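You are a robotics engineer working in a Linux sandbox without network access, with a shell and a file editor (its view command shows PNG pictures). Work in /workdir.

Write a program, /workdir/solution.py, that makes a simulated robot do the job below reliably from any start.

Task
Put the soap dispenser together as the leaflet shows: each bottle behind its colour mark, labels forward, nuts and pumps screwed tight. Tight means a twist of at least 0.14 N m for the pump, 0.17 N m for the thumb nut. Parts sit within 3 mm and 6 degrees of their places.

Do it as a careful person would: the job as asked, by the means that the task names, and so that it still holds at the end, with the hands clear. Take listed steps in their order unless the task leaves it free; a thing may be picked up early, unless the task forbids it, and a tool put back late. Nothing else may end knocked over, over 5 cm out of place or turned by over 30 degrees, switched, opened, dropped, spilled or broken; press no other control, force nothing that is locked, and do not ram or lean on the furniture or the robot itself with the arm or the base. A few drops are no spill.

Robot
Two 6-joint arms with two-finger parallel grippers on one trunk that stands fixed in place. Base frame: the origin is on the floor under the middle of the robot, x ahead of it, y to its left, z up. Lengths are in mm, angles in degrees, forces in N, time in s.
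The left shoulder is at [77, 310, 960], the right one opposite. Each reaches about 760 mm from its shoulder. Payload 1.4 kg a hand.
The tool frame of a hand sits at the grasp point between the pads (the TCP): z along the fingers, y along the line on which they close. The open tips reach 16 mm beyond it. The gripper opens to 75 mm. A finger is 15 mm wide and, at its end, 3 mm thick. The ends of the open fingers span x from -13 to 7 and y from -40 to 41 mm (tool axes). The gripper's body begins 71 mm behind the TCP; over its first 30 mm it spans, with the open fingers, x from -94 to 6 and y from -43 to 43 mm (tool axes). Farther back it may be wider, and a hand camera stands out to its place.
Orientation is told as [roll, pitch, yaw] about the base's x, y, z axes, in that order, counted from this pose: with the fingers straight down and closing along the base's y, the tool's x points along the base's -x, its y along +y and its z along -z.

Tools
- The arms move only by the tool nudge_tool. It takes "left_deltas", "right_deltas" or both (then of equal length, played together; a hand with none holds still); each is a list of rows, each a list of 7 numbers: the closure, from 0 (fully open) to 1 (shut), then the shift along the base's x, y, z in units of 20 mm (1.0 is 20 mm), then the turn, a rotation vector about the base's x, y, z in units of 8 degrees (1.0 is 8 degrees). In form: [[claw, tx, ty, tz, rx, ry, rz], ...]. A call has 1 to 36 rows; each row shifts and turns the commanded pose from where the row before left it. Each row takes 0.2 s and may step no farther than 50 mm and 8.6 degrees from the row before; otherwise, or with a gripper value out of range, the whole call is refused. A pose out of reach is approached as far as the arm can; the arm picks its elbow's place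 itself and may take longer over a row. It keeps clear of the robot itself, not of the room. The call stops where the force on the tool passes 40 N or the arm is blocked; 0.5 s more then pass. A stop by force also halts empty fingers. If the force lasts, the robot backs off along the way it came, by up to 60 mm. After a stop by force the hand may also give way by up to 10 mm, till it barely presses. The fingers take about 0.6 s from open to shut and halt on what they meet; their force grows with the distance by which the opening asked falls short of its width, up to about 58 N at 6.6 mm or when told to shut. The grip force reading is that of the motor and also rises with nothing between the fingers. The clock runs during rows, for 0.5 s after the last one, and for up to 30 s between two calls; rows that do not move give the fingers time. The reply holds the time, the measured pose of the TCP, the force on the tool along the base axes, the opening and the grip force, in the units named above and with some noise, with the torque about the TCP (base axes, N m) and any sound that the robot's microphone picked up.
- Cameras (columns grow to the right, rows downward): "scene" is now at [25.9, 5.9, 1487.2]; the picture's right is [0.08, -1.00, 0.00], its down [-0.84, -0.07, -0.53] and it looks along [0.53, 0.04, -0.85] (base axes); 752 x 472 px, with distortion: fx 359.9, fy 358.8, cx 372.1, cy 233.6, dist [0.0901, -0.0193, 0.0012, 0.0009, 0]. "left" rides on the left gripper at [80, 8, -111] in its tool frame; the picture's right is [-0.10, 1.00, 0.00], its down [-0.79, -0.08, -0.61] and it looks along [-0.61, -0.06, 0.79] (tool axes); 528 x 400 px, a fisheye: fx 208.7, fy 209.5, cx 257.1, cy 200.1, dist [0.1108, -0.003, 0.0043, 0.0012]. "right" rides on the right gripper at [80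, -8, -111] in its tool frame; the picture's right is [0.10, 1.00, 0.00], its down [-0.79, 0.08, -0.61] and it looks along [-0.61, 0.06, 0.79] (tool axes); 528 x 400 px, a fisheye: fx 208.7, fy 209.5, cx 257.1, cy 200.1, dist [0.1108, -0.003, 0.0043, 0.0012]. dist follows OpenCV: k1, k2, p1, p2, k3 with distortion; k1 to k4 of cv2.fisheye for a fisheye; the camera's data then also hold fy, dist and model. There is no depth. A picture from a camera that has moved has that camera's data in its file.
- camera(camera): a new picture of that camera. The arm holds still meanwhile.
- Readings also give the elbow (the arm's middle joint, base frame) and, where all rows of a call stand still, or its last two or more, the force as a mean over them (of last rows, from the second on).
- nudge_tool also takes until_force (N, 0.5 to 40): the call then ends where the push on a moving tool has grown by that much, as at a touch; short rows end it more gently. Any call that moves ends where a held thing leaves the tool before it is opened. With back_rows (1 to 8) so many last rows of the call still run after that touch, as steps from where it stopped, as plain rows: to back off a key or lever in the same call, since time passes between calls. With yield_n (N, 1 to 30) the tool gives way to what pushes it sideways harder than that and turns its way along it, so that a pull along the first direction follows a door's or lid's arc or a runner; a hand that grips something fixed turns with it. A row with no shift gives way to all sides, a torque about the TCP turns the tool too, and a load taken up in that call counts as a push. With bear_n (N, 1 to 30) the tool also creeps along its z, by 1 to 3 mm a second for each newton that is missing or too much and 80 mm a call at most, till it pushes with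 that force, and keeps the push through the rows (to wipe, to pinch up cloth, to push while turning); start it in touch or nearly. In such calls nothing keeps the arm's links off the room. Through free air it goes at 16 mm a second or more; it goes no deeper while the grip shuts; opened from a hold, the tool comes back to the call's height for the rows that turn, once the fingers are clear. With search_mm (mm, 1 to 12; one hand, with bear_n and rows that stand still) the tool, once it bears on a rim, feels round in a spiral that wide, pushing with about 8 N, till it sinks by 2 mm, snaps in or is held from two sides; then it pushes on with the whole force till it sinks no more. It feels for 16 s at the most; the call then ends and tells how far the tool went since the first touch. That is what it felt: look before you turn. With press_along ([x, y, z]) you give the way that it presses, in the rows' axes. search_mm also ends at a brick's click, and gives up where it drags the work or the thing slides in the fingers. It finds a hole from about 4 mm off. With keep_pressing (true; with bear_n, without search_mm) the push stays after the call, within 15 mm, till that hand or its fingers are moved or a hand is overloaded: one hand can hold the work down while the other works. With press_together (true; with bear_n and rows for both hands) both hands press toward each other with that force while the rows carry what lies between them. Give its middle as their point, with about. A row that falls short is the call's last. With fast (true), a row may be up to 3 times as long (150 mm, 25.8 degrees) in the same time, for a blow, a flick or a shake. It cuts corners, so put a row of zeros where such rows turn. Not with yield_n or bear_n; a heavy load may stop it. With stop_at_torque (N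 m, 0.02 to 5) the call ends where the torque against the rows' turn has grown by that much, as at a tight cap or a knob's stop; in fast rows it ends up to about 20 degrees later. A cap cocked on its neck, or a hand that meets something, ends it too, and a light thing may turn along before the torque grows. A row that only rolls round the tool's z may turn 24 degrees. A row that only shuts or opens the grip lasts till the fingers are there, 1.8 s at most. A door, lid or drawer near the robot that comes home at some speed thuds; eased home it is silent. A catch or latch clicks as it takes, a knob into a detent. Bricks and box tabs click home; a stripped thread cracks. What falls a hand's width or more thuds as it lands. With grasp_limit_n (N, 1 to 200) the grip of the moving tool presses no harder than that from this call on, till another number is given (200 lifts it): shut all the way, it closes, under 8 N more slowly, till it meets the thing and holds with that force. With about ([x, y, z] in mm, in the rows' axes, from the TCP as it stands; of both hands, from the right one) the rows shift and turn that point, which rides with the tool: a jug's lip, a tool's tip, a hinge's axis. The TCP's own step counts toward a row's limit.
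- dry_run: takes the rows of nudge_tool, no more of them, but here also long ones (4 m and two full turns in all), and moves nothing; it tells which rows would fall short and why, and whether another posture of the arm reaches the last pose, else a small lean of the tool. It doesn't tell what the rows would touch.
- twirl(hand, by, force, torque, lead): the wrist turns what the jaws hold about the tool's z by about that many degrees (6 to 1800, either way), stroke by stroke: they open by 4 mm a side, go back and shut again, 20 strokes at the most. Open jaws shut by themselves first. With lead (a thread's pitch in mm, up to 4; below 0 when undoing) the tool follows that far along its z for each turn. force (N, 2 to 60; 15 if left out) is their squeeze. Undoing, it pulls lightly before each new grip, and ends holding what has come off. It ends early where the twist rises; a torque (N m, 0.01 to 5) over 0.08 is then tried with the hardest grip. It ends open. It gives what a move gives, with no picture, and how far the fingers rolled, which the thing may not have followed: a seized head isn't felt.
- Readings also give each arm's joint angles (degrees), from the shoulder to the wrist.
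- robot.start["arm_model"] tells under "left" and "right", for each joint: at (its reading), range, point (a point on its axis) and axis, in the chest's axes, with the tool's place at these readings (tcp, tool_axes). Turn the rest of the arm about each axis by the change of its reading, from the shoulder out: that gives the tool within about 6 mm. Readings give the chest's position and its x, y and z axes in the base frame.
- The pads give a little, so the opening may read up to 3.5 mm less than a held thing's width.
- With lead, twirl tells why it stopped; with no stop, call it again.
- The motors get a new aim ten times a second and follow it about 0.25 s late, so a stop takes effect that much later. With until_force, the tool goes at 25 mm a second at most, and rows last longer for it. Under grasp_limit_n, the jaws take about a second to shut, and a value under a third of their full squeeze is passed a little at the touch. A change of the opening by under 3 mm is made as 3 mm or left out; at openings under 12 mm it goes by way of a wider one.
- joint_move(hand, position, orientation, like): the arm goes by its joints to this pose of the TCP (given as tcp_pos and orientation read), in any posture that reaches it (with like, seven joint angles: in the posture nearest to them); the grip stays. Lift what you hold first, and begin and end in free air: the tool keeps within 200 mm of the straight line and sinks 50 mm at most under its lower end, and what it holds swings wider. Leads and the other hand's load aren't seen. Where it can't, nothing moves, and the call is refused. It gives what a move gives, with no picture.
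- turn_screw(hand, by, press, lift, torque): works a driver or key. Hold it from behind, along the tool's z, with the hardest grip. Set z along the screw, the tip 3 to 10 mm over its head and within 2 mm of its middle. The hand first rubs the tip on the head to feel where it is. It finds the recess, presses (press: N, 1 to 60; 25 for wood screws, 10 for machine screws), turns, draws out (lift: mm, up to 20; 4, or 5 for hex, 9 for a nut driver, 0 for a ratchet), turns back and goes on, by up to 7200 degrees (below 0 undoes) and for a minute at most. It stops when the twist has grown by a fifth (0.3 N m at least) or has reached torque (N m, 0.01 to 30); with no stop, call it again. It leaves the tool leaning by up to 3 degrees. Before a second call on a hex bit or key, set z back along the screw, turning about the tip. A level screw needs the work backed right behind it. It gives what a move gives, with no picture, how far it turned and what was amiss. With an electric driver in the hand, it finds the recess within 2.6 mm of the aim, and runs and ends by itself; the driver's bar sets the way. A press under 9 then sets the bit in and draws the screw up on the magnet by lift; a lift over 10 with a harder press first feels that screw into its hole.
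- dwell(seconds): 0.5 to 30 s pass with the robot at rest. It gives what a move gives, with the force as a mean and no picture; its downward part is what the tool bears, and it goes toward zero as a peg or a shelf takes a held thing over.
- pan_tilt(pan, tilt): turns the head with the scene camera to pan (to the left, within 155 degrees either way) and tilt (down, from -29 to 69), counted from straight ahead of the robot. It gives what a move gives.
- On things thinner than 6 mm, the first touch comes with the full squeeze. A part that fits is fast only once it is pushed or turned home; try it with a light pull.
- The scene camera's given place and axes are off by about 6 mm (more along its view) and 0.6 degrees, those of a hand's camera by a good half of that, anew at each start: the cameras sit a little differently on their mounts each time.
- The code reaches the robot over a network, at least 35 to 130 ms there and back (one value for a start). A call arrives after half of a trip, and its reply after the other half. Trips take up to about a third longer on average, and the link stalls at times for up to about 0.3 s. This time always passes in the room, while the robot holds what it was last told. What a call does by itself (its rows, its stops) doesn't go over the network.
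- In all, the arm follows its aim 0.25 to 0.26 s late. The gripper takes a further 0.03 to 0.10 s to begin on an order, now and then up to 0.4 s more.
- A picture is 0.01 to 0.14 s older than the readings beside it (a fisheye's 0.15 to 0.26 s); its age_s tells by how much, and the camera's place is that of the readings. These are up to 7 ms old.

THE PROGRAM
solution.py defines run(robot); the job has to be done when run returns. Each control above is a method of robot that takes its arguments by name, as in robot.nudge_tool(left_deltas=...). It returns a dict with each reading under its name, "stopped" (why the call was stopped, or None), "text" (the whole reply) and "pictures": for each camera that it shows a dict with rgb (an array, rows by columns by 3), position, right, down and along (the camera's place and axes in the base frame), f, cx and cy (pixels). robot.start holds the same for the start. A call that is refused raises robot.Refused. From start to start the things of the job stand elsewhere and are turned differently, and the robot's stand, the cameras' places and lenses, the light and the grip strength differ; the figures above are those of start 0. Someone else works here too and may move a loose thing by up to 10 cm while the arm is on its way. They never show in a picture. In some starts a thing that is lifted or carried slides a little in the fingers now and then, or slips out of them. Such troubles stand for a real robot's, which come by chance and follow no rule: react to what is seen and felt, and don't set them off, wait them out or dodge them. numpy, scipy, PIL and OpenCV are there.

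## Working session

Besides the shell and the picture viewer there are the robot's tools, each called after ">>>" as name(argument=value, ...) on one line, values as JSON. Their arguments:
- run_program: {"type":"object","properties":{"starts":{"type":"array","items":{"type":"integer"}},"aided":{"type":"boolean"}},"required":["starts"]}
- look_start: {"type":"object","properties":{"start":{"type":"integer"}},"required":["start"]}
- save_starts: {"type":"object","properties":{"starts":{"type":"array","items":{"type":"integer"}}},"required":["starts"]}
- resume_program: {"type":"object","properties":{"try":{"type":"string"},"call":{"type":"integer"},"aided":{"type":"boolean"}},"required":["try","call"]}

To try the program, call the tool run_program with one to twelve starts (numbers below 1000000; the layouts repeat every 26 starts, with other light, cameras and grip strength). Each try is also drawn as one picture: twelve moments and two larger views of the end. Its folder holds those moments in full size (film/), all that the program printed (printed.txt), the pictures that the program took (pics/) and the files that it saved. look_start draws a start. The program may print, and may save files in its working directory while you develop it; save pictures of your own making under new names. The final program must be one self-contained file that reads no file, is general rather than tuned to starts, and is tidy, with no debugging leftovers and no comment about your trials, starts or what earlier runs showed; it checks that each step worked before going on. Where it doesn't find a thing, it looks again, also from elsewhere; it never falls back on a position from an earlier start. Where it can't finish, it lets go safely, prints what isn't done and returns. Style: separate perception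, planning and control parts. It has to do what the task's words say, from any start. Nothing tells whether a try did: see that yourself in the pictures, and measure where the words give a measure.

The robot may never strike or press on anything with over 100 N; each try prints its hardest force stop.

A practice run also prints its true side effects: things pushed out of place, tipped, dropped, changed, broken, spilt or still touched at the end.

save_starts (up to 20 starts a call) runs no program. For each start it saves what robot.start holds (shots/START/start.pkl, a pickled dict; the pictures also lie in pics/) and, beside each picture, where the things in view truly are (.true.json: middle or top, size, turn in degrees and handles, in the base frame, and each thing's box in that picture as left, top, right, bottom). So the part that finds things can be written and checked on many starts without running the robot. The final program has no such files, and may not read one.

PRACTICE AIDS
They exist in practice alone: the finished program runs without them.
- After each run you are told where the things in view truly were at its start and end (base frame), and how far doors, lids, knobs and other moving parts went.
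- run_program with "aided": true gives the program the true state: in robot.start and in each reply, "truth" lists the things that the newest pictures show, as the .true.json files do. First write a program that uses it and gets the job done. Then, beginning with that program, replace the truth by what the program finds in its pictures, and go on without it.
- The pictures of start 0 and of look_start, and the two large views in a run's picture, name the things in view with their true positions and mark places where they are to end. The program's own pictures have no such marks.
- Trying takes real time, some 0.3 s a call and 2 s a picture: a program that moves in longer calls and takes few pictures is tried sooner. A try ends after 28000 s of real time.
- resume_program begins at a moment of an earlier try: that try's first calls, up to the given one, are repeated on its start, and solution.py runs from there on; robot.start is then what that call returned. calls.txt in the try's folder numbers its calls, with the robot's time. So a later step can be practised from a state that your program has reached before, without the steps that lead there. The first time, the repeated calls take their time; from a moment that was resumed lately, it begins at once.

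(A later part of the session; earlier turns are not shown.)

View /workdir/tmp/a.png

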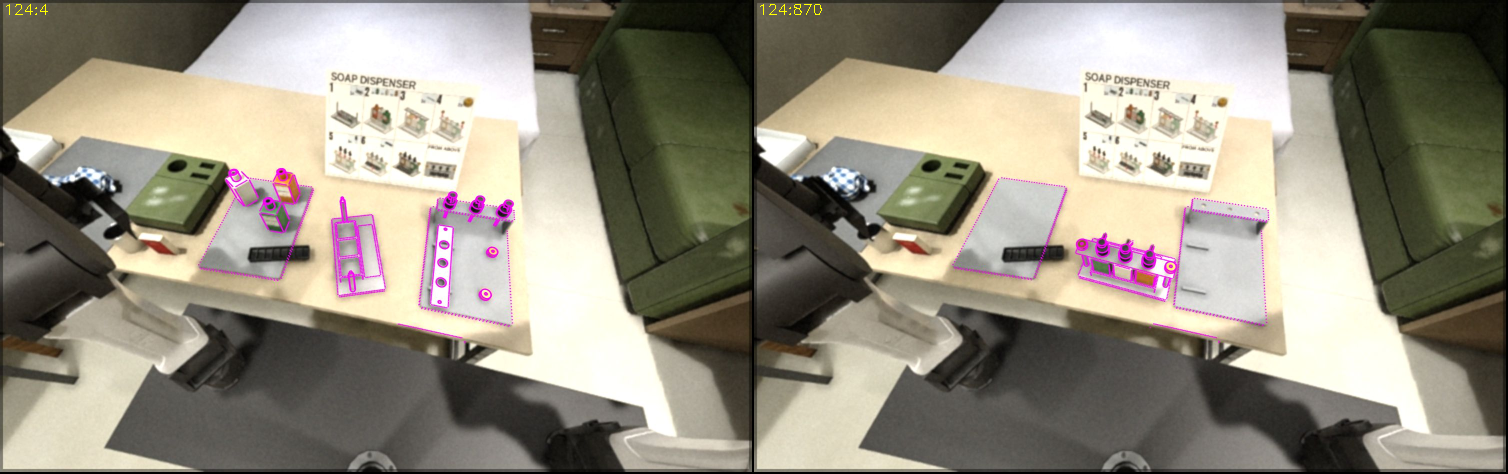

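```bash
cd /workdir && cat src/m9_job.py
```

```text
# ==================================================================================================
# Planning: the job
# ==================================================================================================

TRIES = 8                 # at each step
HEAD_PANS, HEAD_TILT = (12, -12, 34), 58
USUAL_MARGIN, RESCUE_MARGIN = 6.0, 2.0        # the room that a hand needs as it takes a part
SURE = 0.975              # the odds at which a label's side counts as known

BOTTLE_FEED = Feed(35, 1.5, 15, ((16, 23), (-2, 5)))
PLATE_FEED = Feed(28, 1.2, 7, ((15, 21.5), (-1, 9)))
NUT_FEED = Feed(13, 0.7, 3.9, ((-1, 8.4),))
TUBE_FEED = Feed(NECK_TOP + TUBE + 8, 2.5, 7.5, ((NECK_TOP + TUBE - 16, NECK_TOP + TUBE - 6),))
NUT_START = 60.0          # a turn that makes a nut's thread hold
NOZZLE_START = 18.0       # a pump is tight after two turns and this much more
PAN_LEAN = 16.0
PAN_SLIDES = ((3.0, -5, -4, -6), (3.0, 12, -4, -6), (-1.0, 8, -4, -5), (-0.5, 4, 19, -6))    # arguments of tipped_pan


def tipped_pan(end, pitch, along, forward, up):
    """The pan in the holder's frame, tipped onto the front corner at one end and shifted toward that corner."""
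    tipped = about((end * PAN[0], -PAN[1], 0), turned(x=PAN_LEAN) @ turned(y=end * pitch))
    return moved(end * along, PAN_Y - forward, BASE[2] + up) @ tipped


class Job:
    """The leaflet's steps. Each one first looks at how far it has got, so it can be tried again."""

    def __init__(self, robot):
        self.robot, self.world = robot, World(robot.start)
        self.watch = Watch(robot, self.world)
        self.hands = Hands(robot, self.world, self.watch)

    def steps(self):
        """What to do, by which method, and with which arguments."""
        return [("find the parts", self.get_acquainted), ("stand the holder within reach", self.stand_holder),
                *((f"put the {name} in", self.fit_bottle, name) for name in sorted(MARKS, key=MARKS.get, reverse=True)),
                ("put the lock plate on", self.fit_plate),
                *((f"screw the {name} on", self.fit_nut, name) for name in NUTS),
                *((f"screw the {name} on", self.fit_pump, name) for name in PUMPS),
                ("put the drip pan in", self.fit_pan), ("check the dispenser", self.check)]

    def run(self):
        steps = self.steps()
        while steps and self.attempt(*steps[0]):
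            steps.pop(0)
        print("Not done: " + "; ".join(step[0] for step in steps) if steps else "The dispenser is put together.")

    def attempt(self, what, method, *arguments):
        for tries in range(TRIES):
            try:
                if tries:
                    self.hands.clear()
                    self.watch.survey()
                method(*arguments)
                return True
            except (Trouble, self.robot.Refused) as trouble:
                print(f"Could not {what}: {trouble}.")
        with contextlib.suppress(Trouble, self.robot.Refused):
            self.hands.clear()
        return False

    # ---- looking

    def look_from(self, hand, place, worth):
        """Go to the view that is worth most. Returns whether there was one."""
        tool = choose_view(self.watch, hand, place, worth)
        if tool is not None:
            self.hands.travel(hand, tool)
            self.hands.arms[hand].open(FULL_OPENING)
        return tool is not None

    def locate(self, *names):
        """Search for the strays, and for those of these things whose place is not known."""
        world, strays = self.world, self.watch.strays
        while strays:
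            self.search_near(strays[0], world.pose(strays[0])[:3, 3])
            strays.pop(0)
        for pan in HEAD_PANS:
            if not world.shapes.keys() >= set(names):
                self.hands.park(*SIDE)
                self.robot.pan_tilt(pan=pan, tilt=HEAD_TILT)
                self.watch.survey()
        for name in names:
            places = [world.pose(other)[:3, 3] for other in world.shapes if other not in PARTS and name in PARTS]
            if name not in world.shapes and not any(self.search_near(name, place) for place in places):
                raise Trouble(f"the {name} is nowhere to be seen")

    def search_near(self, name, place):
        """Look at the surroundings of a place from several sides, until they show a part. Returns whether they did."""
        world, hand = self.world, nearest_hand(place)
        across = np.linspace(-STRAY, STRAY, 15)
        points = grid(place[0] + across, place[1] + across, [TABLE + 20])
        wanted, views = np.exp(-(length(points[:, :2] - place[:2]) / STRAY) ** 2), []

        def shown(view):
            return (view.free[view.index(view.project(points))] > 0) & view.unhidden(points, world.solids())

        def worth(view):
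            apart = min([120, *(length(view.pose[:3, 3] - other.pose[:3, 3]) for other in views)])
            return (view.tool[2, 3] > CRUISE) and apart * wanted[shown(view)].sum()

        self.hands.park(*SIDE)
        for camera in ("scene", hand, hand, hand, hand, hand):
            if camera == "scene" or self.look_from(hand, place, worth):
                views.append(self.watch.picture(camera))
                self.watch.learn(views[-1])
                wanted[shown(views[-1])] /= 2
            if len(views) in (4, 6) and self.watch.search_stray(views, name, place):
                return True
        return False

    def get_acquainted(self):
        """Find the parts, then let each hand look at those on its side, which calibrates its arm."""
        self.locate("holder")
        places = [self.world.pose(name)[:3, 3] for name in self.world.shapes]
        for hand in ("right", "left"):
            middle = np.mean([place for place in places if nearest_hand(place) == hand] or places, 0)
            radius = np.clip(length(middle[:2] - shoulder(hand)[:2]) - 50, 280, 390)
            point, good = from_polar(hand, (radius, bearing(hand, middle), 950, 0, 0, 0))[:3, 3], 0
            for spin in (-45, 45, 0, -80, 80):
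                if good < 2:
                    self.hands.travel(hand, viewing_pose(hand, point, 10, spin))
                    good += len(self.watch.see(hand)) > 1
            if good < 2:
                raise Trouble(f"the {hand} camera does not show the parts")
        with contextlib.suppress(Trouble):
            self.locate("bottle board", "pump board")

    def read_label(self, name):
        """The side of a bottle that bears its label. Looks from as many places as that takes."""
        world, labels = self.world, self.watch.labels

        def worth(view):
            odds, total = label_odds(labels[name]), 0.0
            for k in np.flatnonzero(odds > 0.01):
                sharpness = label_pixels(view, world.pose(name) @ turned(z=90 * k), others)[1]
                total += odds[k] * np.clip(sharpness - 0.22, 0, 0.4)
            return total and total * view.outline(world.shapes[name], world.pose(name)).share

        for _ in range(6):
            place, others = world.pose(name)[:3, 3], world.solids(name)
            if label_odds(labels[name]).max() > SURE or not self.look_from(nearest_hand(place), place, worth):
                break
            self.watch.see(nearest_hand(place), name)
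        return int(labels[name].argmax())

    def inspect(self, hand, name):
        """Look at a part once more, from a side that differs from where the hand's camera is now."""
        world, pose = self.world, self.world.pose(name)
        before, others = world.pose(hand + " camera")[:3, 3] - pose[:3, 3], world.solids(name)

        def worth(view):
            sight = view.pose[:3, 3] - pose[:3, 3]
            apart = length(np.cross(sight, before)) / length(sight) / length(before)
            return apart * view.outline(world.shapes[name], pose, others).share / length(sight)

        if self.look_from(hand, pose[:3, 3], worth):
            self.watch.see(hand, name)

    def sits(self, name, seat, across=2.7, up=1.5, tilt=3.0):
        """Whether a part is on the holder, close to a seat that is given in the holder's frame."""
        if name not in self.world.shapes or self.world.parent(name) != "holder":
            return False
        off, period = inverse(seat) @ self.world.pose(name, "holder"), self.world.shapes[name].period
        turn = wrap(heading(off), 360 if name in MARKS else period)
        return length(off[:2, 3]) < across and abs(off[2, 3]) < up and lean(off) < tilt and abs(turn) < 5.5

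    def rest(self, name, seat):
        """Having seen that a part sits, believe that it lies flat at its seat's height."""
        pose = self.world.pose(name, "holder")
        self.world.put(name, upright(*pose[:2, 3], seat[2, 3], heading(pose)), spread_on_plane(0.5, 0.5), "holder")

    # ---- getting hold of parts

    def plan(self, name, ways):
        """How to take a part along one of these ways. One that lies awkwardly is first put down elsewhere."""
        usual = [kind_of(name)]
        for _ in range(5):
            choices = [usual] if self.world.pose(name)[2, 2] > np.cos(10 * DEGREE) else []
            if name not in (*MARKS, *NUTS):
                choices.append(usual + RESCUES[family(name)])
            for kinds in choices:
                plan = choose_grasp(self.world, name, ways, kinds, USUAL_MARGIN, self.hands.failed)
                if plan:
                    return plan
            self.rearrange(name)
        raise Trouble(f"no hand can take the {name} to its place")

    def rearrange(self, name):
        """Put a part down on a free place, upright if that can be done in one move."""
        ways = resting_ways(self.world, name)
        plan = choose_grasp(self.world, name, ways, RESCUES[family(name)], RESCUE_MARGIN, self.hands.failed)
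        if plan is None:
            raise Trouble(f"no hand can get at the {name}")
        self.hands.take(name, plan)
        self.hands.put_down(plan.hand, name, None, plan.way.seat)
        self.watch.lose(name)
        self.locate(name)

    # ---- the steps

    def stand_holder(self):
        world = self.world
        for _ in range(3):
            self.locate("holder")
            pose, goal = world.pose("holder"), choose_holder_place(world)
            now, then = reach_margin(np.array([(*T[:2, 3], heading(T)) for T in (pose, goal)]))
            if now > 3 or then < now + 10:
                return
            way = Way(goal, [blend(pose, goal, share) for share in (0.5, 1)], 0)
            plan = choose_grasp(world, "holder", [way], [kind_of("holder")], RESCUE_MARGIN, self.hands.failed)
            if plan is None:
                raise Trouble("no hand can take the holder")
            self.hands.drag(plan)

    def ways_to(self, seat, heights, cost=0.0):
        """The way straight down to a seat that is given in the holder's frame."""
        return Way(seat, [moved(z=z) @ self.world.pose("holder") @ seat for z in heights], cost)

    def bottle_ways(self, name, side):
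        """Into the pocket from its front or back. A wrong turn is a stopgap, to be put right by a second grasp."""
        ways = []
        for k in range(4):
            seat = moved(MARKS[name], ROW, BASE[2]) @ turned(z=-90 * k)
            if k == side or not self.sits(name, seat):
                cost = 0 if k == side else 60 + 10 * ((k - side) % 2 == 0)
                down = self.ways_to(seat, (BOTTLE_FEED.hover + 8, 0), cost)
                ways += [down._replace(poses=[self.world.pose("holder") @ moved(0, y, BOTTLE_FEED.hover + 14) @ seat,
                                              *down.poses]) for y in (-65, 65)]
        return sorted(ways, key=lambda way: way.cost)

    def fit_bottle(self, name):
        world, hands = self.world, self.hands
        self.locate("holder", name)
        for _ in range(6):
            if lean(world.pose(name)) > 30:
                self.rearrange(name)
                continue
            side = self.read_label(name)
            seat = moved(MARKS[name], ROW, BASE[2]) @ turned(z=-90 * side)
            if self.sits(name, seat):
                self.rest(name, seat)
                return
            plan = self.plan(name, self.bottle_ways(name, side))
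            in_pocket = length((inverse(seat) @ world.pose(name, "holder"))[:2, 3]) < 10
            hand, entry = plan.hand, inverse(world.pose("holder")) @ plan.way.poses[0]
            hands.take(name, plan)
            if in_pocket:
                out = upright(*entry[:3, 3], heading(world.pose(name, "holder")))
                hands.shift(hand, name, world.pose(name), world.pose("holder") @ out, 8)
            hands.bring(hand, name, world.pose("holder") @ entry)
            if self.watch.labels[name].argmax() != side:
                raise Trouble("its label is on another side")
            hover = moved(z=BOTTLE_FEED.hover + 6) @ plan.way.seat
            hands.shift(hand, name, world.pose("holder") @ entry, world.pose("holder") @ hover, 8)
            foot = grid([-20, 20], [-20, 20], [0])
            hands.feed(hand, name, lambda: world.pose("holder") @ plan.way.seat, foot, BOTTLE_FEED)
            hands.let_go(hand, name, "holder", plan.way.seat)
            self.watch.see(hand, name)
        raise Trouble("it does not sit as it should")

    def fit_plate(self):
        world, hands, seat = self.world, self.hands, moved(0, ROW, POST_TOP)
        self.locate("holder", "plate")
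        if not self.sits("plate", seat, up=3, tilt=5):
            for name in MARKS:
                self.fit_bottle(name)
            plan = self.plan("plate", [self.ways_to(seat @ turned(z=yaw), (45, 0)) for yaw in (0, 180)])
            hands.take("plate", plan)
            hands.bring(plan.hand, "plate", moved(z=45) @ world.pose("holder") @ plan.way.seat)
            hands.feed(plan.hand, "plate", lambda: world.pose("holder") @ plan.way.seat,
                       grid([-POST, POST], [0], [0]), PLATE_FEED)
            hands.let_go(plan.hand, "plate", "holder", moved(z=1) @ plan.way.seat, (1, 1, 2.5, 2, 1.5, 1))
            self.watch.see(plan.hand, "plate")
            if not self.sits("plate", seat, up=3, tilt=5):
                self.inspect(plan.hand, "plate")
            if not self.sits("plate", seat, up=3, tilt=5):
                raise Trouble("it does not lie on the posts")
        self.rest("plate", seat)
        self.watch.fixed.update(MARKS)

    def is_threaded(self, name, axis, highest):
        """Whether a part stands on a thread whose seat is given in the holder's frame. The lower it is, the surer."""
        if name not in self.world.shapes or self.world.parent(name) != "holder":
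            return False
        off = inverse(axis) @ self.world.pose(name, "holder")
        across = np.clip(highest - off[2, 3], 2.7, 8)
        return length(off[:2, 3]) < across and -1.5 < off[2, 3] < highest and lean(off) < 5

    def fit_nut(self, name):
        world, hands = self.world, self.hands
        seat = moved(POST * (2 * NUTS.index(name) - 1), ROW, THREADS["nut"].seat)
        self.locate("holder", name)
        if not self.is_threaded(name, seat, 8.4):
            ways = [self.ways_to(seat @ turned(z=yaw), (30, 0)) for yaw in range(0, 360, 10)]
            ways = [way._replace(poses=[*way.poses, way.poses[-1] @ turned(z=-NUT_START)]) for way in ways]
            plan = self.plan(name, ways)

            def stud():
                return world.pose("holder") @ plan.way.seat

            hands.take(name, plan)
            hands.bring(plan.hand, name, moved(z=30) @ stud())
            hands.feed(plan.hand, name, stud, np.zeros((1, 3)), NUT_FEED)
            hands.leave_on_thread(plan.hand, name, stud(), NUT_FEED.steps[-1][0], NUT_START)
            self.watch.see(plan.hand, name)
            if not self.is_threaded(name, seat, 8.4):
                raise Trouble("it did not take the thread")
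        Screwing(hands, name).tighten()
        self.rest(name, seat)
        self.watch.fixed.add("plate")

    def neck_seat(self, bottle, yaw=0.0):
        """Where a pump sits on a bottle, in the holder's frame."""
        return upright(*carry(self.world.pose(bottle, "holder"), (0, 0, SHOULDER))[:2], THREADS["pump"].seat, yaw)

    def fit_pump(self, name):
        """The pumps go on from the bottle farthest from their board, so the hand need not reach over one."""
        world, hands = self.world, self.hands
        self.locate("holder", name, *MARKS)
        bottle = next((bottle for bottle in MARKS if self.is_threaded(name, self.neck_seat(bottle), 11)), None)
        if bottle is None:
            bare = [bottle for bottle in MARKS
                    if not any(self.is_threaded(pump, self.neck_seat(bottle), 11) for pump in PUMPS)]
            bottle = max(bare, key=lambda bottle: length(world.pose(bottle)[:3, 3] - shoulder("right")))
            plan = self.plan(name, [self.ways_to(self.neck_seat(bottle, -yaw), (TUBE_FEED.hover + 6, 0), yaw / 60)
                                    for yaw in range(10, 360, 10)])

            def seat():
                return world.pose("holder") @ self.neck_seat(bottle, heading(plan.way.seat))

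            hands.take(name, plan)
            hands.bring(plan.hand, name, moved(z=TUBE_FEED.hover + 6) @ seat())
            hands.feed(plan.hand, name, seat, np.array([(0, 0, -TUBE), (0, 0, 0)]), TUBE_FEED)
            hands.shift(plan.hand, name, moved(z=TUBE_FEED.steps[-1][0]) @ seat(), moved(z=NECK_TOP + 9) @ seat(), 6)
            hands.hook_on(plan.hand, name, seat)
            hands.leave_on_thread(plan.hand, name, seat(), 0, 0)
            world.loosen(bottle, spread_on_plane(0.5, 1.5))
            self.watch.see(plan.hand, name)
            if not self.is_threaded(name, self.neck_seat(bottle), 11):
                raise Trouble("it does not stand on the neck")
        screwing = Screwing(hands, name)
        screwing.find_nozzle()
        if screwing.height > 5.5:
            screwing.point(NOZZLE_START)
        world.loosen(bottle, spread_on_plane(0.5, 1.5))
        screwing.tighten()
        world.loosen(bottle, spread_on_plane(0.5, 1.5))

    def fit_pan(self):
        """A pan that seems to have an edge on its rim is rubbed home. After that, a doubt counts for less."""
        world, seat = self.world, moved(0, PAN_Y, BASE[2])
        self.locate("holder", "pan")
        if not self.sits("pan", seat, across=8, up=5, tilt=12):
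            self.lay_pan()
        for highest in (2.3, 3.0, 3.6):
            corners = carry(world.pose("pan", "holder"), grid([-1, 1], [-1, 1], [0]) * PAN)
            if self.sits("pan", seat, across=3.5, up=3, tilt=6) and corners[:, 2].max() < BASE[2] + highest:
                return
            for take in takes(world, "pan", [PAN_RUB])[:1]:
                self.hands.rub("pan", take)
                self.watch.see(take.hand, "pan")
                self.inspect(take.hand, "pan")
        raise Trouble("it does not lie in its rim")

    def lay_pan(self):
        """The bottles leave room only for a leaning hand. So the pan is set down on a corner, slid against
        the rim's end, laid on its front edge, slid against the rim's front, and let go."""
        world, hands = self.world, self.hands
        ways = [self.ways_to(tipped_pan(end, *PAN_SLIDES[0][:3], 0) @ turned(z=yaw), (0,))
                for end in (-1, 1) for yaw in (0, 180)]
        ways = [way._replace(poses=[world.pose("holder") @ moved(0, -18, 45) @ way.seat, *way.poses]) for way in ways]
        plan = self.plan("pan", ways)
        hand, landing = plan.hand, plan.way.seat
        end, flip = np.sign(landing[0, 2]), turned(z=180 * (landing[0, 0] < 0))

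        def over(y, z):
            return world.pose("holder") @ moved(0, y, z) @ landing

        hands.take("pan", plan)
        hands.bring(hand, "pan", over(-18, 45))
        hands.shift(hand, "pan", over(-18, 45), over(-5, 18), 6)
        hands.line_up(hand, "pan", lambda: over(-1, 12), grid([-1, 1], [0], [0]) * PAN, 1.8, "pan", "holder")
        stops = [over(-1, 12), *(world.pose("holder") @ tipped_pan(end, *slide) @ flip for slide in PAN_SLIDES)]
        for a, b in zip(stops, stops[1:]):
            hands.shift(hand, "pan", a, b, 3)
        hands.check_load(hand, "pan")
        hands.let_go(hand, "pan", "holder", moved(0, PAN_Y, BASE[2] + 1) @ flip, (2, 2, 2, 4, 1.5, 1))
        self.watch.see(hand, "pan")
        self.inspect(hand, "pan")

    def check(self):
        self.hands.park(*SIDE)
        gone = self.watch.learn(self.watch.picture("scene"))[1]
        amiss = [name for name in gone if not name.endswith("board")]
        if amiss:
            raise Trouble("the head camera does not show in place: " + ", ".join(amiss))


def run(robot):
    Job(robot).run()
```

```bash
cd /workdir && cat src/m8_hands.py
```

```text
# ==================================================================================================
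# Control: handling parts under the hand cameras
# ==================================================================================================

PADS = np.array([[0, -15, 8], [0, 15, 8]])        # points of the tool by which it is lined up
PAD_MIDDLE = -2.0                                 # along the tool's x
SWAY = (0.5, 0.2, 0.5, 0.5, 1.0, 0.5)             # how far a held part may settle in the grip unseen
SEATED = (1.0, 1.0, 1.5, 1.5, 1.5, 1.5)           # how far a part that was let go may be off
TIGHT = 0.25              # N m over the twist of free running: well above what either part needs

# A part goes in from a hover, where it is lined up so closely (mm). Each step then lowers it to a depth. To count as
# having gone in, it has to get below a height without sliding too far astray. All are counted from its seat.
Feed = namedtuple("Feed", "hover within astray steps")

# A collar's way onto a neck: how far it is ahead of its seat, how high over it, and how much it is tipped.
NECK_TOP = BASE[2] + BOTTLE_TOP - THREADS["pump"].seat
HOOK_STOPS = ((-3.8, NECK_TOP + 5, 9), (-3.8, NECK_TOP - 6, 9), (5, NECK_TOP - 7, 9), (2, NECK_TOP - 10, 0), (0, -2, 0))


def circling(pose, middle, radius):
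    """Poses that go twice round a small circle about a pose while they rock about the vertical."""
    angles = np.linspace(0, 4 * np.pi, 19)[1:]
    radii = radius * np.sqrt(abs(np.sin(angles / 4)))
    return [moved(r * np.cos(a), r * np.sin(a)) @ about(middle, turned(z=0.6 * r * np.sin(1.5 * a))) @ pose
            for a, r in zip(angles, radii)]


def steps_to(start, end):
    """Angles from just after the start to the end, close enough for one row each."""
    return np.linspace(start, end, 2 + int(abs(end - start) / 7.5))[1:]


class Hands:
    """Both arms: travelling, lining up, taking, feeding in and letting go."""

    def __init__(self, robot, world, watch):
        self.world, self.watch = world, watch
        self.arms = {hand: Arm(robot, world, hand) for hand in SIDE}
        self.parked = set()
        self.kinds = {name: kind_of(name) for name in ("holder", *PARTS)}     # how each part was last gripped
        self.sources = {}         # the parent and the pose from which each part was taken
        self.failed = []          # tool poses at which a grip did not work out

    # ---- getting about

    def park(self, *hands):
        for hand in hands:
            if hand not in self.parked:
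                self.arms[hand].move(plan_route(self.world, hand, parking_pose(hand)))
                self.parked.add(hand)

    def travel(self, hand, pose):
        self.park(*(other for other in SIDE if other != hand))
        route = plan_route(self.world, hand, pose)
        self.parked.discard(hand)
        self.arms[hand].move(route)

    def miss(self, name, goal, points):
        errors = carry(self.world.pose(name), points) - carry(goal, points)
        return max(length(errors[:, :2]).max(), abs(errors[:, 2]).max() / 2)

    def close_in(self, hand, name, goal, points, within):
        """Bring the tool, or the part in it, to a goal by the arm's readings."""
        for tries in range(5):
            if self.miss(name, goal, points) < within * (0.8 + 0.1 * tries):
                return
            self.arms[hand].settle(goal @ self.world.pose(hand, name))
            if tries > (name != hand) and self.miss(name, goal, points) > 7:
                raise Trouble(f"something holds the {hand} hand back")

    def line_up(self, hand, name, goal, points, within, *expected):
        """The same under the hand's camera. The goal is a function, as the pictures make it better known."""
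        for looks in range(6):
            self.close_in(hand, name, goal(), points, within * (1 + 0.12 * looks))
            self.watch.see(hand, *expected)
            if self.miss(name, goal(), points) < within * (1 + 0.15 * looks):
                return
        raise Trouble(f"the {hand} hand could not be lined up")

    # ---- taking and letting go

    def grips(self, hand, name):
        width = self.kinds[name].width
        return max(0.4 * width, width - 5.5) < self.arms[hand].opening < width + 3

    def shut_on(self, hand, name, force):
        self.arms[hand].shut(force)
        if not self.grips(hand, name):
            raise Trouble(f"the fingers did not close on the {name}")

    def approach(self, name, take):
        """Line a hand up over a part. Returns a function that gives the tool's pose at a height over the grasp."""
        world, kind, hand = self.world, take.kind, take.hand

        def over(height):
            tool = world.pose(name) @ take.grasp
            return moved(*way_up(tool, kind) * height) @ tool

        self.arms[hand].open(kind.opening)
        self.travel(hand, over(kind.above + 15))
        world.loosen(name, spread_on_plane(1.5, 1.5))
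        self.watch.see(hand, name)
        self.line_up(hand, hand, lambda: over(kind.above), PADS, 1.8, name)
        return over

    def grip(self, name, plan):
        arm, self.kinds[name] = self.arms[plan.hand], plan.kind
        try:
            over = self.approach(name, plan)
            arm.slide(over(plan.kind.above), over(0))
            if arm.pose[2, 3] > over(0)[2, 3] + 3.5:
                arm.move([over(0)])
            if arm.pose[2, 3] > over(0)[2, 3] + 7:
                raise Trouble(f"a finger met something on its way down to the {name}")
            self.shut_on(plan.hand, name, plan.kind.force)
        except Trouble:
            self.failed.append(self.world.pose(name) @ plan.grasp)
            self.watch.suspects.add(name)
            raise

    def take(self, name, plan):
        """Grip a part and lift it. The pads square it up; along them it stays as it was met."""
        world, hand = self.world, plan.hand
        self.grip(name, plan)
        self.sources[name] = world.parent(name), world.pose(name, world.parent(name))
        along = (inverse(plan.grasp) @ world.pose(hand, name))[:3, 3] * (1, 0, 1)
        world.put(name, inverse(plan.square @ moved(*along)), (1.5, 1, 1.5, 2, 2, 2), hand)
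        self.lift(hand, name)
        self.check_load(hand, name)

    def lift(self, hand, name):
        """Raise a held part, at first only a little. One that does not come off the holder is left on it."""
        world, arm = self.world, self.arms[hand]
        arm.relax()
        start, up = arm.pose[2, 3], AXES[2] - self.kinds[name].slant * arm.pose[:3, 2]
        arm.withdraw(up / up[2] * 24)
        if arm.pose[2, 3] < start + 4 and self.grips(hand, name) and is_over_holder(world, world.pose(name)):
            self.let_go(hand, name, "holder", world.pose(name, "holder"), (2, 2, 3, 2, 2, 5))
            raise Trouble(f"the {name} sticks")
        arm.withdraw(up / up[2] * (start + self.kinds[name].lift - arm.pose[2, 3]))

    def check_load(self, hand, name, *expected):
        if not self.grips(hand, name):
            raise Trouble(f"the {name} slipped out")
        self.world.loosen(name, SWAY)
        self.watch.see(hand, name, *expected)

    def bring(self, hand, name, pose):
        """Carry a part to a pose near the holder, and look there."""
        self.travel(hand, pose @ self.world.pose(hand, name))
        self.world.loosen("holder", spread_on_plane(0.7, 0.3))
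        self.check_load(hand, name, "holder")

    def shift(self, hand, name, start, end, step=4.0):
        grip = self.world.pose(hand, name)
        self.arms[hand].slide(start @ grip, end @ grip, step, free=False)

    def let_go(self, hand, name, parent, pose, spread=SEATED):
        """Open the fingers, believe the part to have this pose on its parent, and draw back."""
        arm, kind = self.arms[hand], self.kinds[name]
        arm.relax()
        arm.open(kind.opening)
        self.world.put(name, pose, spread, parent)
        arm.withdraw(way_up(arm.pose, kind) * (kind.above + 17))

    def put_down(self, hand, name, parent, pose):
        """Carry a part to where it rests with this pose on a parent, and leave it there."""
        world, height = self.world, self.kinds[name].lift

        def over(height):
            return moved(z=height) @ world.pose(parent) @ pose

        self.travel(hand, over(height) @ world.pose(hand, name))
        self.line_up(hand, name, lambda: over(height), world.shapes[name].points, 3)
        self.shift(hand, name, over(height), over(-2))
        self.let_go(hand, name, parent, pose, (3, 3, 1, 2, 2, 3))

    def rub(self, name, take):
        """Press on a part with the fingertips and circle, so that it finds its recess."""
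        arm, over = self.arms[take.hand], self.approach(name, take)
        arm.slide(over(take.kind.above), over(-8), free=False)
        arm.move(circling(over(-8), over(0)[:3, 3], 9), free=False)
        arm.withdraw(way_up(arm.pose, take.kind) * (take.kind.above + 25))
        self.world.loosen(name, (2, 2, 2, 4, 1.5, 1))

    def drag(self, plan):
        """Slide the holder by one of its walls, taking some of its weight off the table."""
        world, arm, kind = self.world, self.arms[plan.hand], KINDS["holder"]
        self.grip("holder", plan)
        grip, goal = world.pose(plan.hand, "holder"), plan.way.seat
        sent, aim = moved(z=kind.lift) @ world.pose("holder"), moved(z=kind.lift) @ goal
        arm.slide(arm.pose, sent @ grip, free=False)
        try:
            for _ in range(3):
                arm.slide(sent @ grip, aim @ grip, 6, free=False)
                now, sent = arm.pose @ inverse(grip), aim
                shift = np.clip(goal[:2, 3] - now[:2, 3], -12, 12)
                turn = np.clip(wrap(heading(goal) - heading(now)), -5, 5)
                if length(shift) < 5 and abs(turn) < 3:
                    break
                aim = moved(*shift) @ aim @ turned(z=turn)
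            arm.slide(sent @ grip, upright(*now[:2, 3], TABLE - 2, heading(now)) @ grip, free=False)
        finally:
            now = arm.pose @ inverse(grip)
            world.put("holder", upright(*now[:2, 3], TABLE, heading(now)), spread_on_plane(4, 3))
        self.let_go(plan.hand, "holder", None, world.pose("holder"), spread_on_plane(4, 3))
        self.watch.see(plan.hand, "holder")

    # ---- feeding parts in

    def feed(self, hand, name, seat, points, feed):
        """Lower a held part into its seat (a function, as the seat's pose keeps being learnt)."""
        def over(height):
            return moved(z=height) @ seat()

        def goes_in(depth, entered):
            for radius in (0, 1.2, 2.4, 3.6):
                if radius:
                    tool = over(depth - 5 * radius) @ self.world.pose(hand, name)
                    self.arms[hand].move(circling(tool, seat()[:3, 3], radius), free=False)
                self.check_load(hand, name, "holder")
                off = carry(self.world.pose(name), points) - carry(seat(), points)
                if length(off[:, :2]).min() > feed.astray:
                    return False
                if off[:, 2].max() < entered:
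                    return True
            return False

        for _ in range(4):
            self.line_up(hand, name, lambda: over(feed.hover), points, feed.within, name, "holder")
            height = feed.hover
            for depth, entered in feed.steps:
                self.shift(hand, name, over(height), over(depth))
                height = depth
                if not goes_in(depth, entered):
                    break
            else:
                return
            self.shift(hand, name, over(height), over(feed.hover))
        raise Trouble(f"the {name} would not go in")

    def hook_on(self, hand, name, seat):
        """Put a pump's collar over a neck. It comes down tipped, so its low side catches on the neck and centres it."""
        axis = self.world.pose(hand)[:3, 1]

        def stop(ahead, height, tip):
            tipped = about(seat()[:3, 3], turned(*-tip * axis)) @ seat()
            return moved(*ahead * np.cross(axis, AXES[2])) @ moved(z=height) @ tipped

        for _ in range(5):
            self.line_up(hand, name, lambda: stop(*HOOK_STOPS[0]), np.zeros((1, 3)), 1.4, name, "holder")
            for a, b in zip(HOOK_STOPS, HOOK_STOPS[1:]):
                self.shift(hand, name, stop(*a), stop(*b), 3)
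            self.check_load(hand, name, "holder")
            if self.world.pose(name)[2, 3] < stop(0, NECK_TOP - 5.5, 0)[2, 3]:
                return
            self.shift(hand, name, stop(*HOOK_STOPS[-1]), stop(0, NECK_TOP + 8, 0))
        raise Trouble(f"the {name} would not go over the neck")

    def leave_on_thread(self, hand, name, seat, depth, angle):
        """Turn a part that is pressed on its thread by this angle, and let go."""
        world, grip = self.world, self.world.pose(hand, name)
        if angle:
            self.arms[hand].move([moved(z=depth) @ seat @ turned(z=-turn) @ grip for turn in steps_to(0, angle)], False)
        point = carry(inverse(world.pose("holder")), seat[:3, 3] + (0, 0, THREADS[family(name)].start))
        self.let_go(hand, name, "holder", upright(*point, heading(world.pose(name, "holder"))), (1, 1, 1.5, 1, 1, 5))

    # ---- getting out of trouble

    def put_back(self, hand, name):
        """Return a held part to where it was taken from."""
        if self.world.pose(name)[2, 3] < self.world.pose("holder")[2, 3] + 125 + self.kinds[name].lift:
            self.lift(hand, name)
        self.put_down(hand, name, *self.sources[name])

    def set_down(self, hand, name):
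        """Lower a held part until it touches something, and let go."""
        arm = self.arms[hand]
        goal = arm.pose
        while arm.pose[2, 3] - goal[2, 3] < 9 and goal[2, 3] > TABLE:
            goal = moved(z=-8) @ goal
            arm.move([goal], free=False)
        self.let_go(hand, name, None, self.world.pose(name))
        self.watch.suspects.add(name)

    def clear(self):
        """Whatever the hands were doing, leave them empty and parked."""
        world = self.world
        for hand, arm in self.arms.items():
            name = world.held(hand)
            for release in (self.put_back, self.set_down):
                if name and world.held(hand) and self.grips(hand, name):
                    with contextlib.suppress(Trouble):
                        release(hand, name)
            if world.held(hand):
                self.watch.lose(name)
            if arm.closure == 1:
                arm.relax()
                arm.open(arm.opening + 16)
            if hand not in self.parked:
                arm.withdraw((0, 0, 50))
        self.park(*SIDE)


class Screwing:
    """Turns a nut or a pump that stands on its thread, stroke by stroke."""

    def __init__(self, hands, name):
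        self.hands, self.world, self.name = hands, hands.world, name
        self.kind, self.thread = kind_of(name), THREADS[family(name)]
        self.hand, self.tilt, self.first, self.last = choose_strokes(self.world, name)
        self.arm, self.hover = hands.arms[self.hand], max(self.thread.rise, self.kind.above)
        self.yaw, self.rise = None, self.hover        # of the open hand over the part, once it is there
        self.free_twists = [0.08]

    @property
    def height(self):
        """How far the part still is over its seat."""
        return self.world.pose(self.name, "holder")[2, 3] - self.thread.seat

    def _around(self, yaw, rise=0.0):
        point = self.world.pose(self.name)[:3, 3] + (0, 0, self.thread.grip + rise)
        return grasp_pose(point, yaw, self.tilt, self.thread.pad) @ moved(x=-PAD_MIDDLE)

    def _grip_yaw(self, sense):
        """The earliest yaw of a stroke at which a nozzle lies in the gap between the fingers."""
        end = self.last if sense > 0 else self.first
        if self.world.shapes[self.name].period == 1:
            return end
        off = wrap(sense * (heading(self.world.pose(self.name)) + 90 - end) - 75, 180) + 75
        return end + sense * max(0.0, off - 15)

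    def _swing_to(self, yaw):
        if self.yaw is None:
            self.arm.open(self.kind.opening)
            self.hands.travel(self.hand, self._around(yaw, self.rise + 5))
            self.hands.watch.see(self.hand, self.name)
        else:
            self.arm.move([self._around(turn, self.rise) for turn in steps_to(self.yaw, yaw)])
        self.yaw = yaw

    def _grip(self, sense, force):
        """Grip the part for a stroke in this sense: 1 is anticlockwise."""
        hands, yaw = self.hands, self._grip_yaw(sense)
        self._swing_to(yaw)
        if self.rise:
            hands.line_up(self.hand, self.hand, lambda: self._around(yaw, self.rise), PADS, 2.2)
            self.arm.slide(self._around(yaw, self.rise), self._around(yaw), 6)
        hands.close_in(self.hand, self.hand, self._around(yaw), PADS, 4)
        hands.shut_on(self.hand, self.name, force)

    def _release(self):
        self.arm.relax()
        self.arm.open(self.kind.opening)
        self.hands.watch.see(self.hand)
        self.rise = self.thread.rise
        if self.rise:
            self.arm.slide(self._around(self.yaw), self._around(self.yaw, self.rise), 8)

    def _believe_turned(self, angle, sunk, spread):
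        pose = moved(z=-sunk) @ self.world.pose(self.name, "holder") @ turned(z=angle)
        self.world.put(self.name, pose, spread, "holder")

    def find_nozzle(self):
        """Look at a pump from three sides, as its black nozzle does not show against its own collar."""
        watch, evidence = self.hands.watch, []
        for yaw in np.linspace(self.last + 35, self.first - 35, 3):
            self._swing_to(yaw)
            view = watch.picture(self.hand)
            watch.learn(view)
            evidence.append(nozzle_evidence(self.world, view, self.name))
        believed = heading(self.world.pose(self.name, "holder"))
        self._believe_turned(nozzle_yaw(np.mean(evidence, 0), believed) - believed, 0, (0.5, 0.5, 0.5, 0.5, 0.5, 1.5))

    def point(self, goal):
        """Turn a pump that stands at the start of its thread to this yaw in the holder, if it lets itself be turned.

        It is screwed in a little first. Unscrewed from there, it leaves the thread and turns freely anticlockwise.
        """
        turn = (goal - heading(self.world.pose(self.name, "holder")) - 5) % 360 + 5
        turn -= self._turn(-40, self.thread.press)
        while turn > 1:
            went = self._turn(turn, 2)
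            if not went:
                self.find_nozzle()
                return
            turn -= went

    def _turn(self, angle, press):
        """Turn by this angle, aiming so much too low, as far as one stroke goes freely. Returns how far that was."""
        self._grip(np.sign(angle), self.kind.force)
        start, went = self.yaw, 0.0
        yaws = steps_to(start, np.clip(start + angle, self.last, self.first))
        for chunk in np.array_split(yaws, 1 + (len(yaws) - 1) // 3):
            self.arm.move([self._around(yaw, -press) for yaw in chunk], free=False)
            self.yaw = chunk[-1]
            if abs(self.arm.twist) > TIGHT:
                break
            went = self.yaw - start
        self._believe_turned(went, 0, (0.5, 0.5, 0.5, 0.5, 0.5, 2))
        self._release()
        return went

    def tighten(self):
        """Screw the part down until it resists with the twist that counts as tight."""
        force = 32.0
        for count in range(int(16 / self.thread.pitch) + 6):
            self._grip(-1, force)
            twists = self._stroke(1 if count else self.thread.press)
            self._release()
            if self.height < self.thread.start - 3:
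                self.hands.watch.fixed.add(self.name)
            if self.height < 1.2 and (twists > TIGHT).sum() > 1:
                self.arm.withdraw((0, 0, self.hover + 8 - self.rise))
                return
            if (twists > TIGHT / 2).sum() > 1:
                if force > 50:
                    break
                force += 10
        raise Trouble(f"the {self.name} did not come tight")

    def _stroke(self, press):
        """Turn clockwise, aiming so much too low, in small chunks near the seat. Returns the twists met."""
        arm, thread, start = self.arm, self.thread, self.yaw
        if press > 1:
            arm.slide(self._around(start), self._around(start, -press), 2, free=False)
        descent = thread.pitch / 360
        free_run = (self.height - 0.7 - 0.4 * thread.pitch) / descent
        followed, twists = 0.0, np.zeros(0)
        while self.yaw > self.last + 2 and (twists > TIGHT).sum() < 2:
            left = free_run - (start - self.yaw)
            free = left > 2 * thread.chunk
            chunk = min(90.0, left) if free else thread.chunk / (1 + 0.7 * (twists > TIGHT).any())
            end = max(self.last, self.yaw - chunk)
            arm.move([self._around(yaw, (yaw - start) * descent - press) for yaw in steps_to(self.yaw, end)],
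                     free=False)
            twists = np.append(twists, arm.twist - np.median(self.free_twists))
            if free and twists[-1] < TIGHT:
                self.free_twists.append(arm.twist)
            followed += (self.yaw - end) * (twists[-1] < TIGHT)
            self.yaw = end
        self._believe_turned(-followed, followed * descent, (0.5, 0.5, 0.3 * thread.pitch, 0.3, 0.3, 6))
        return twists
```

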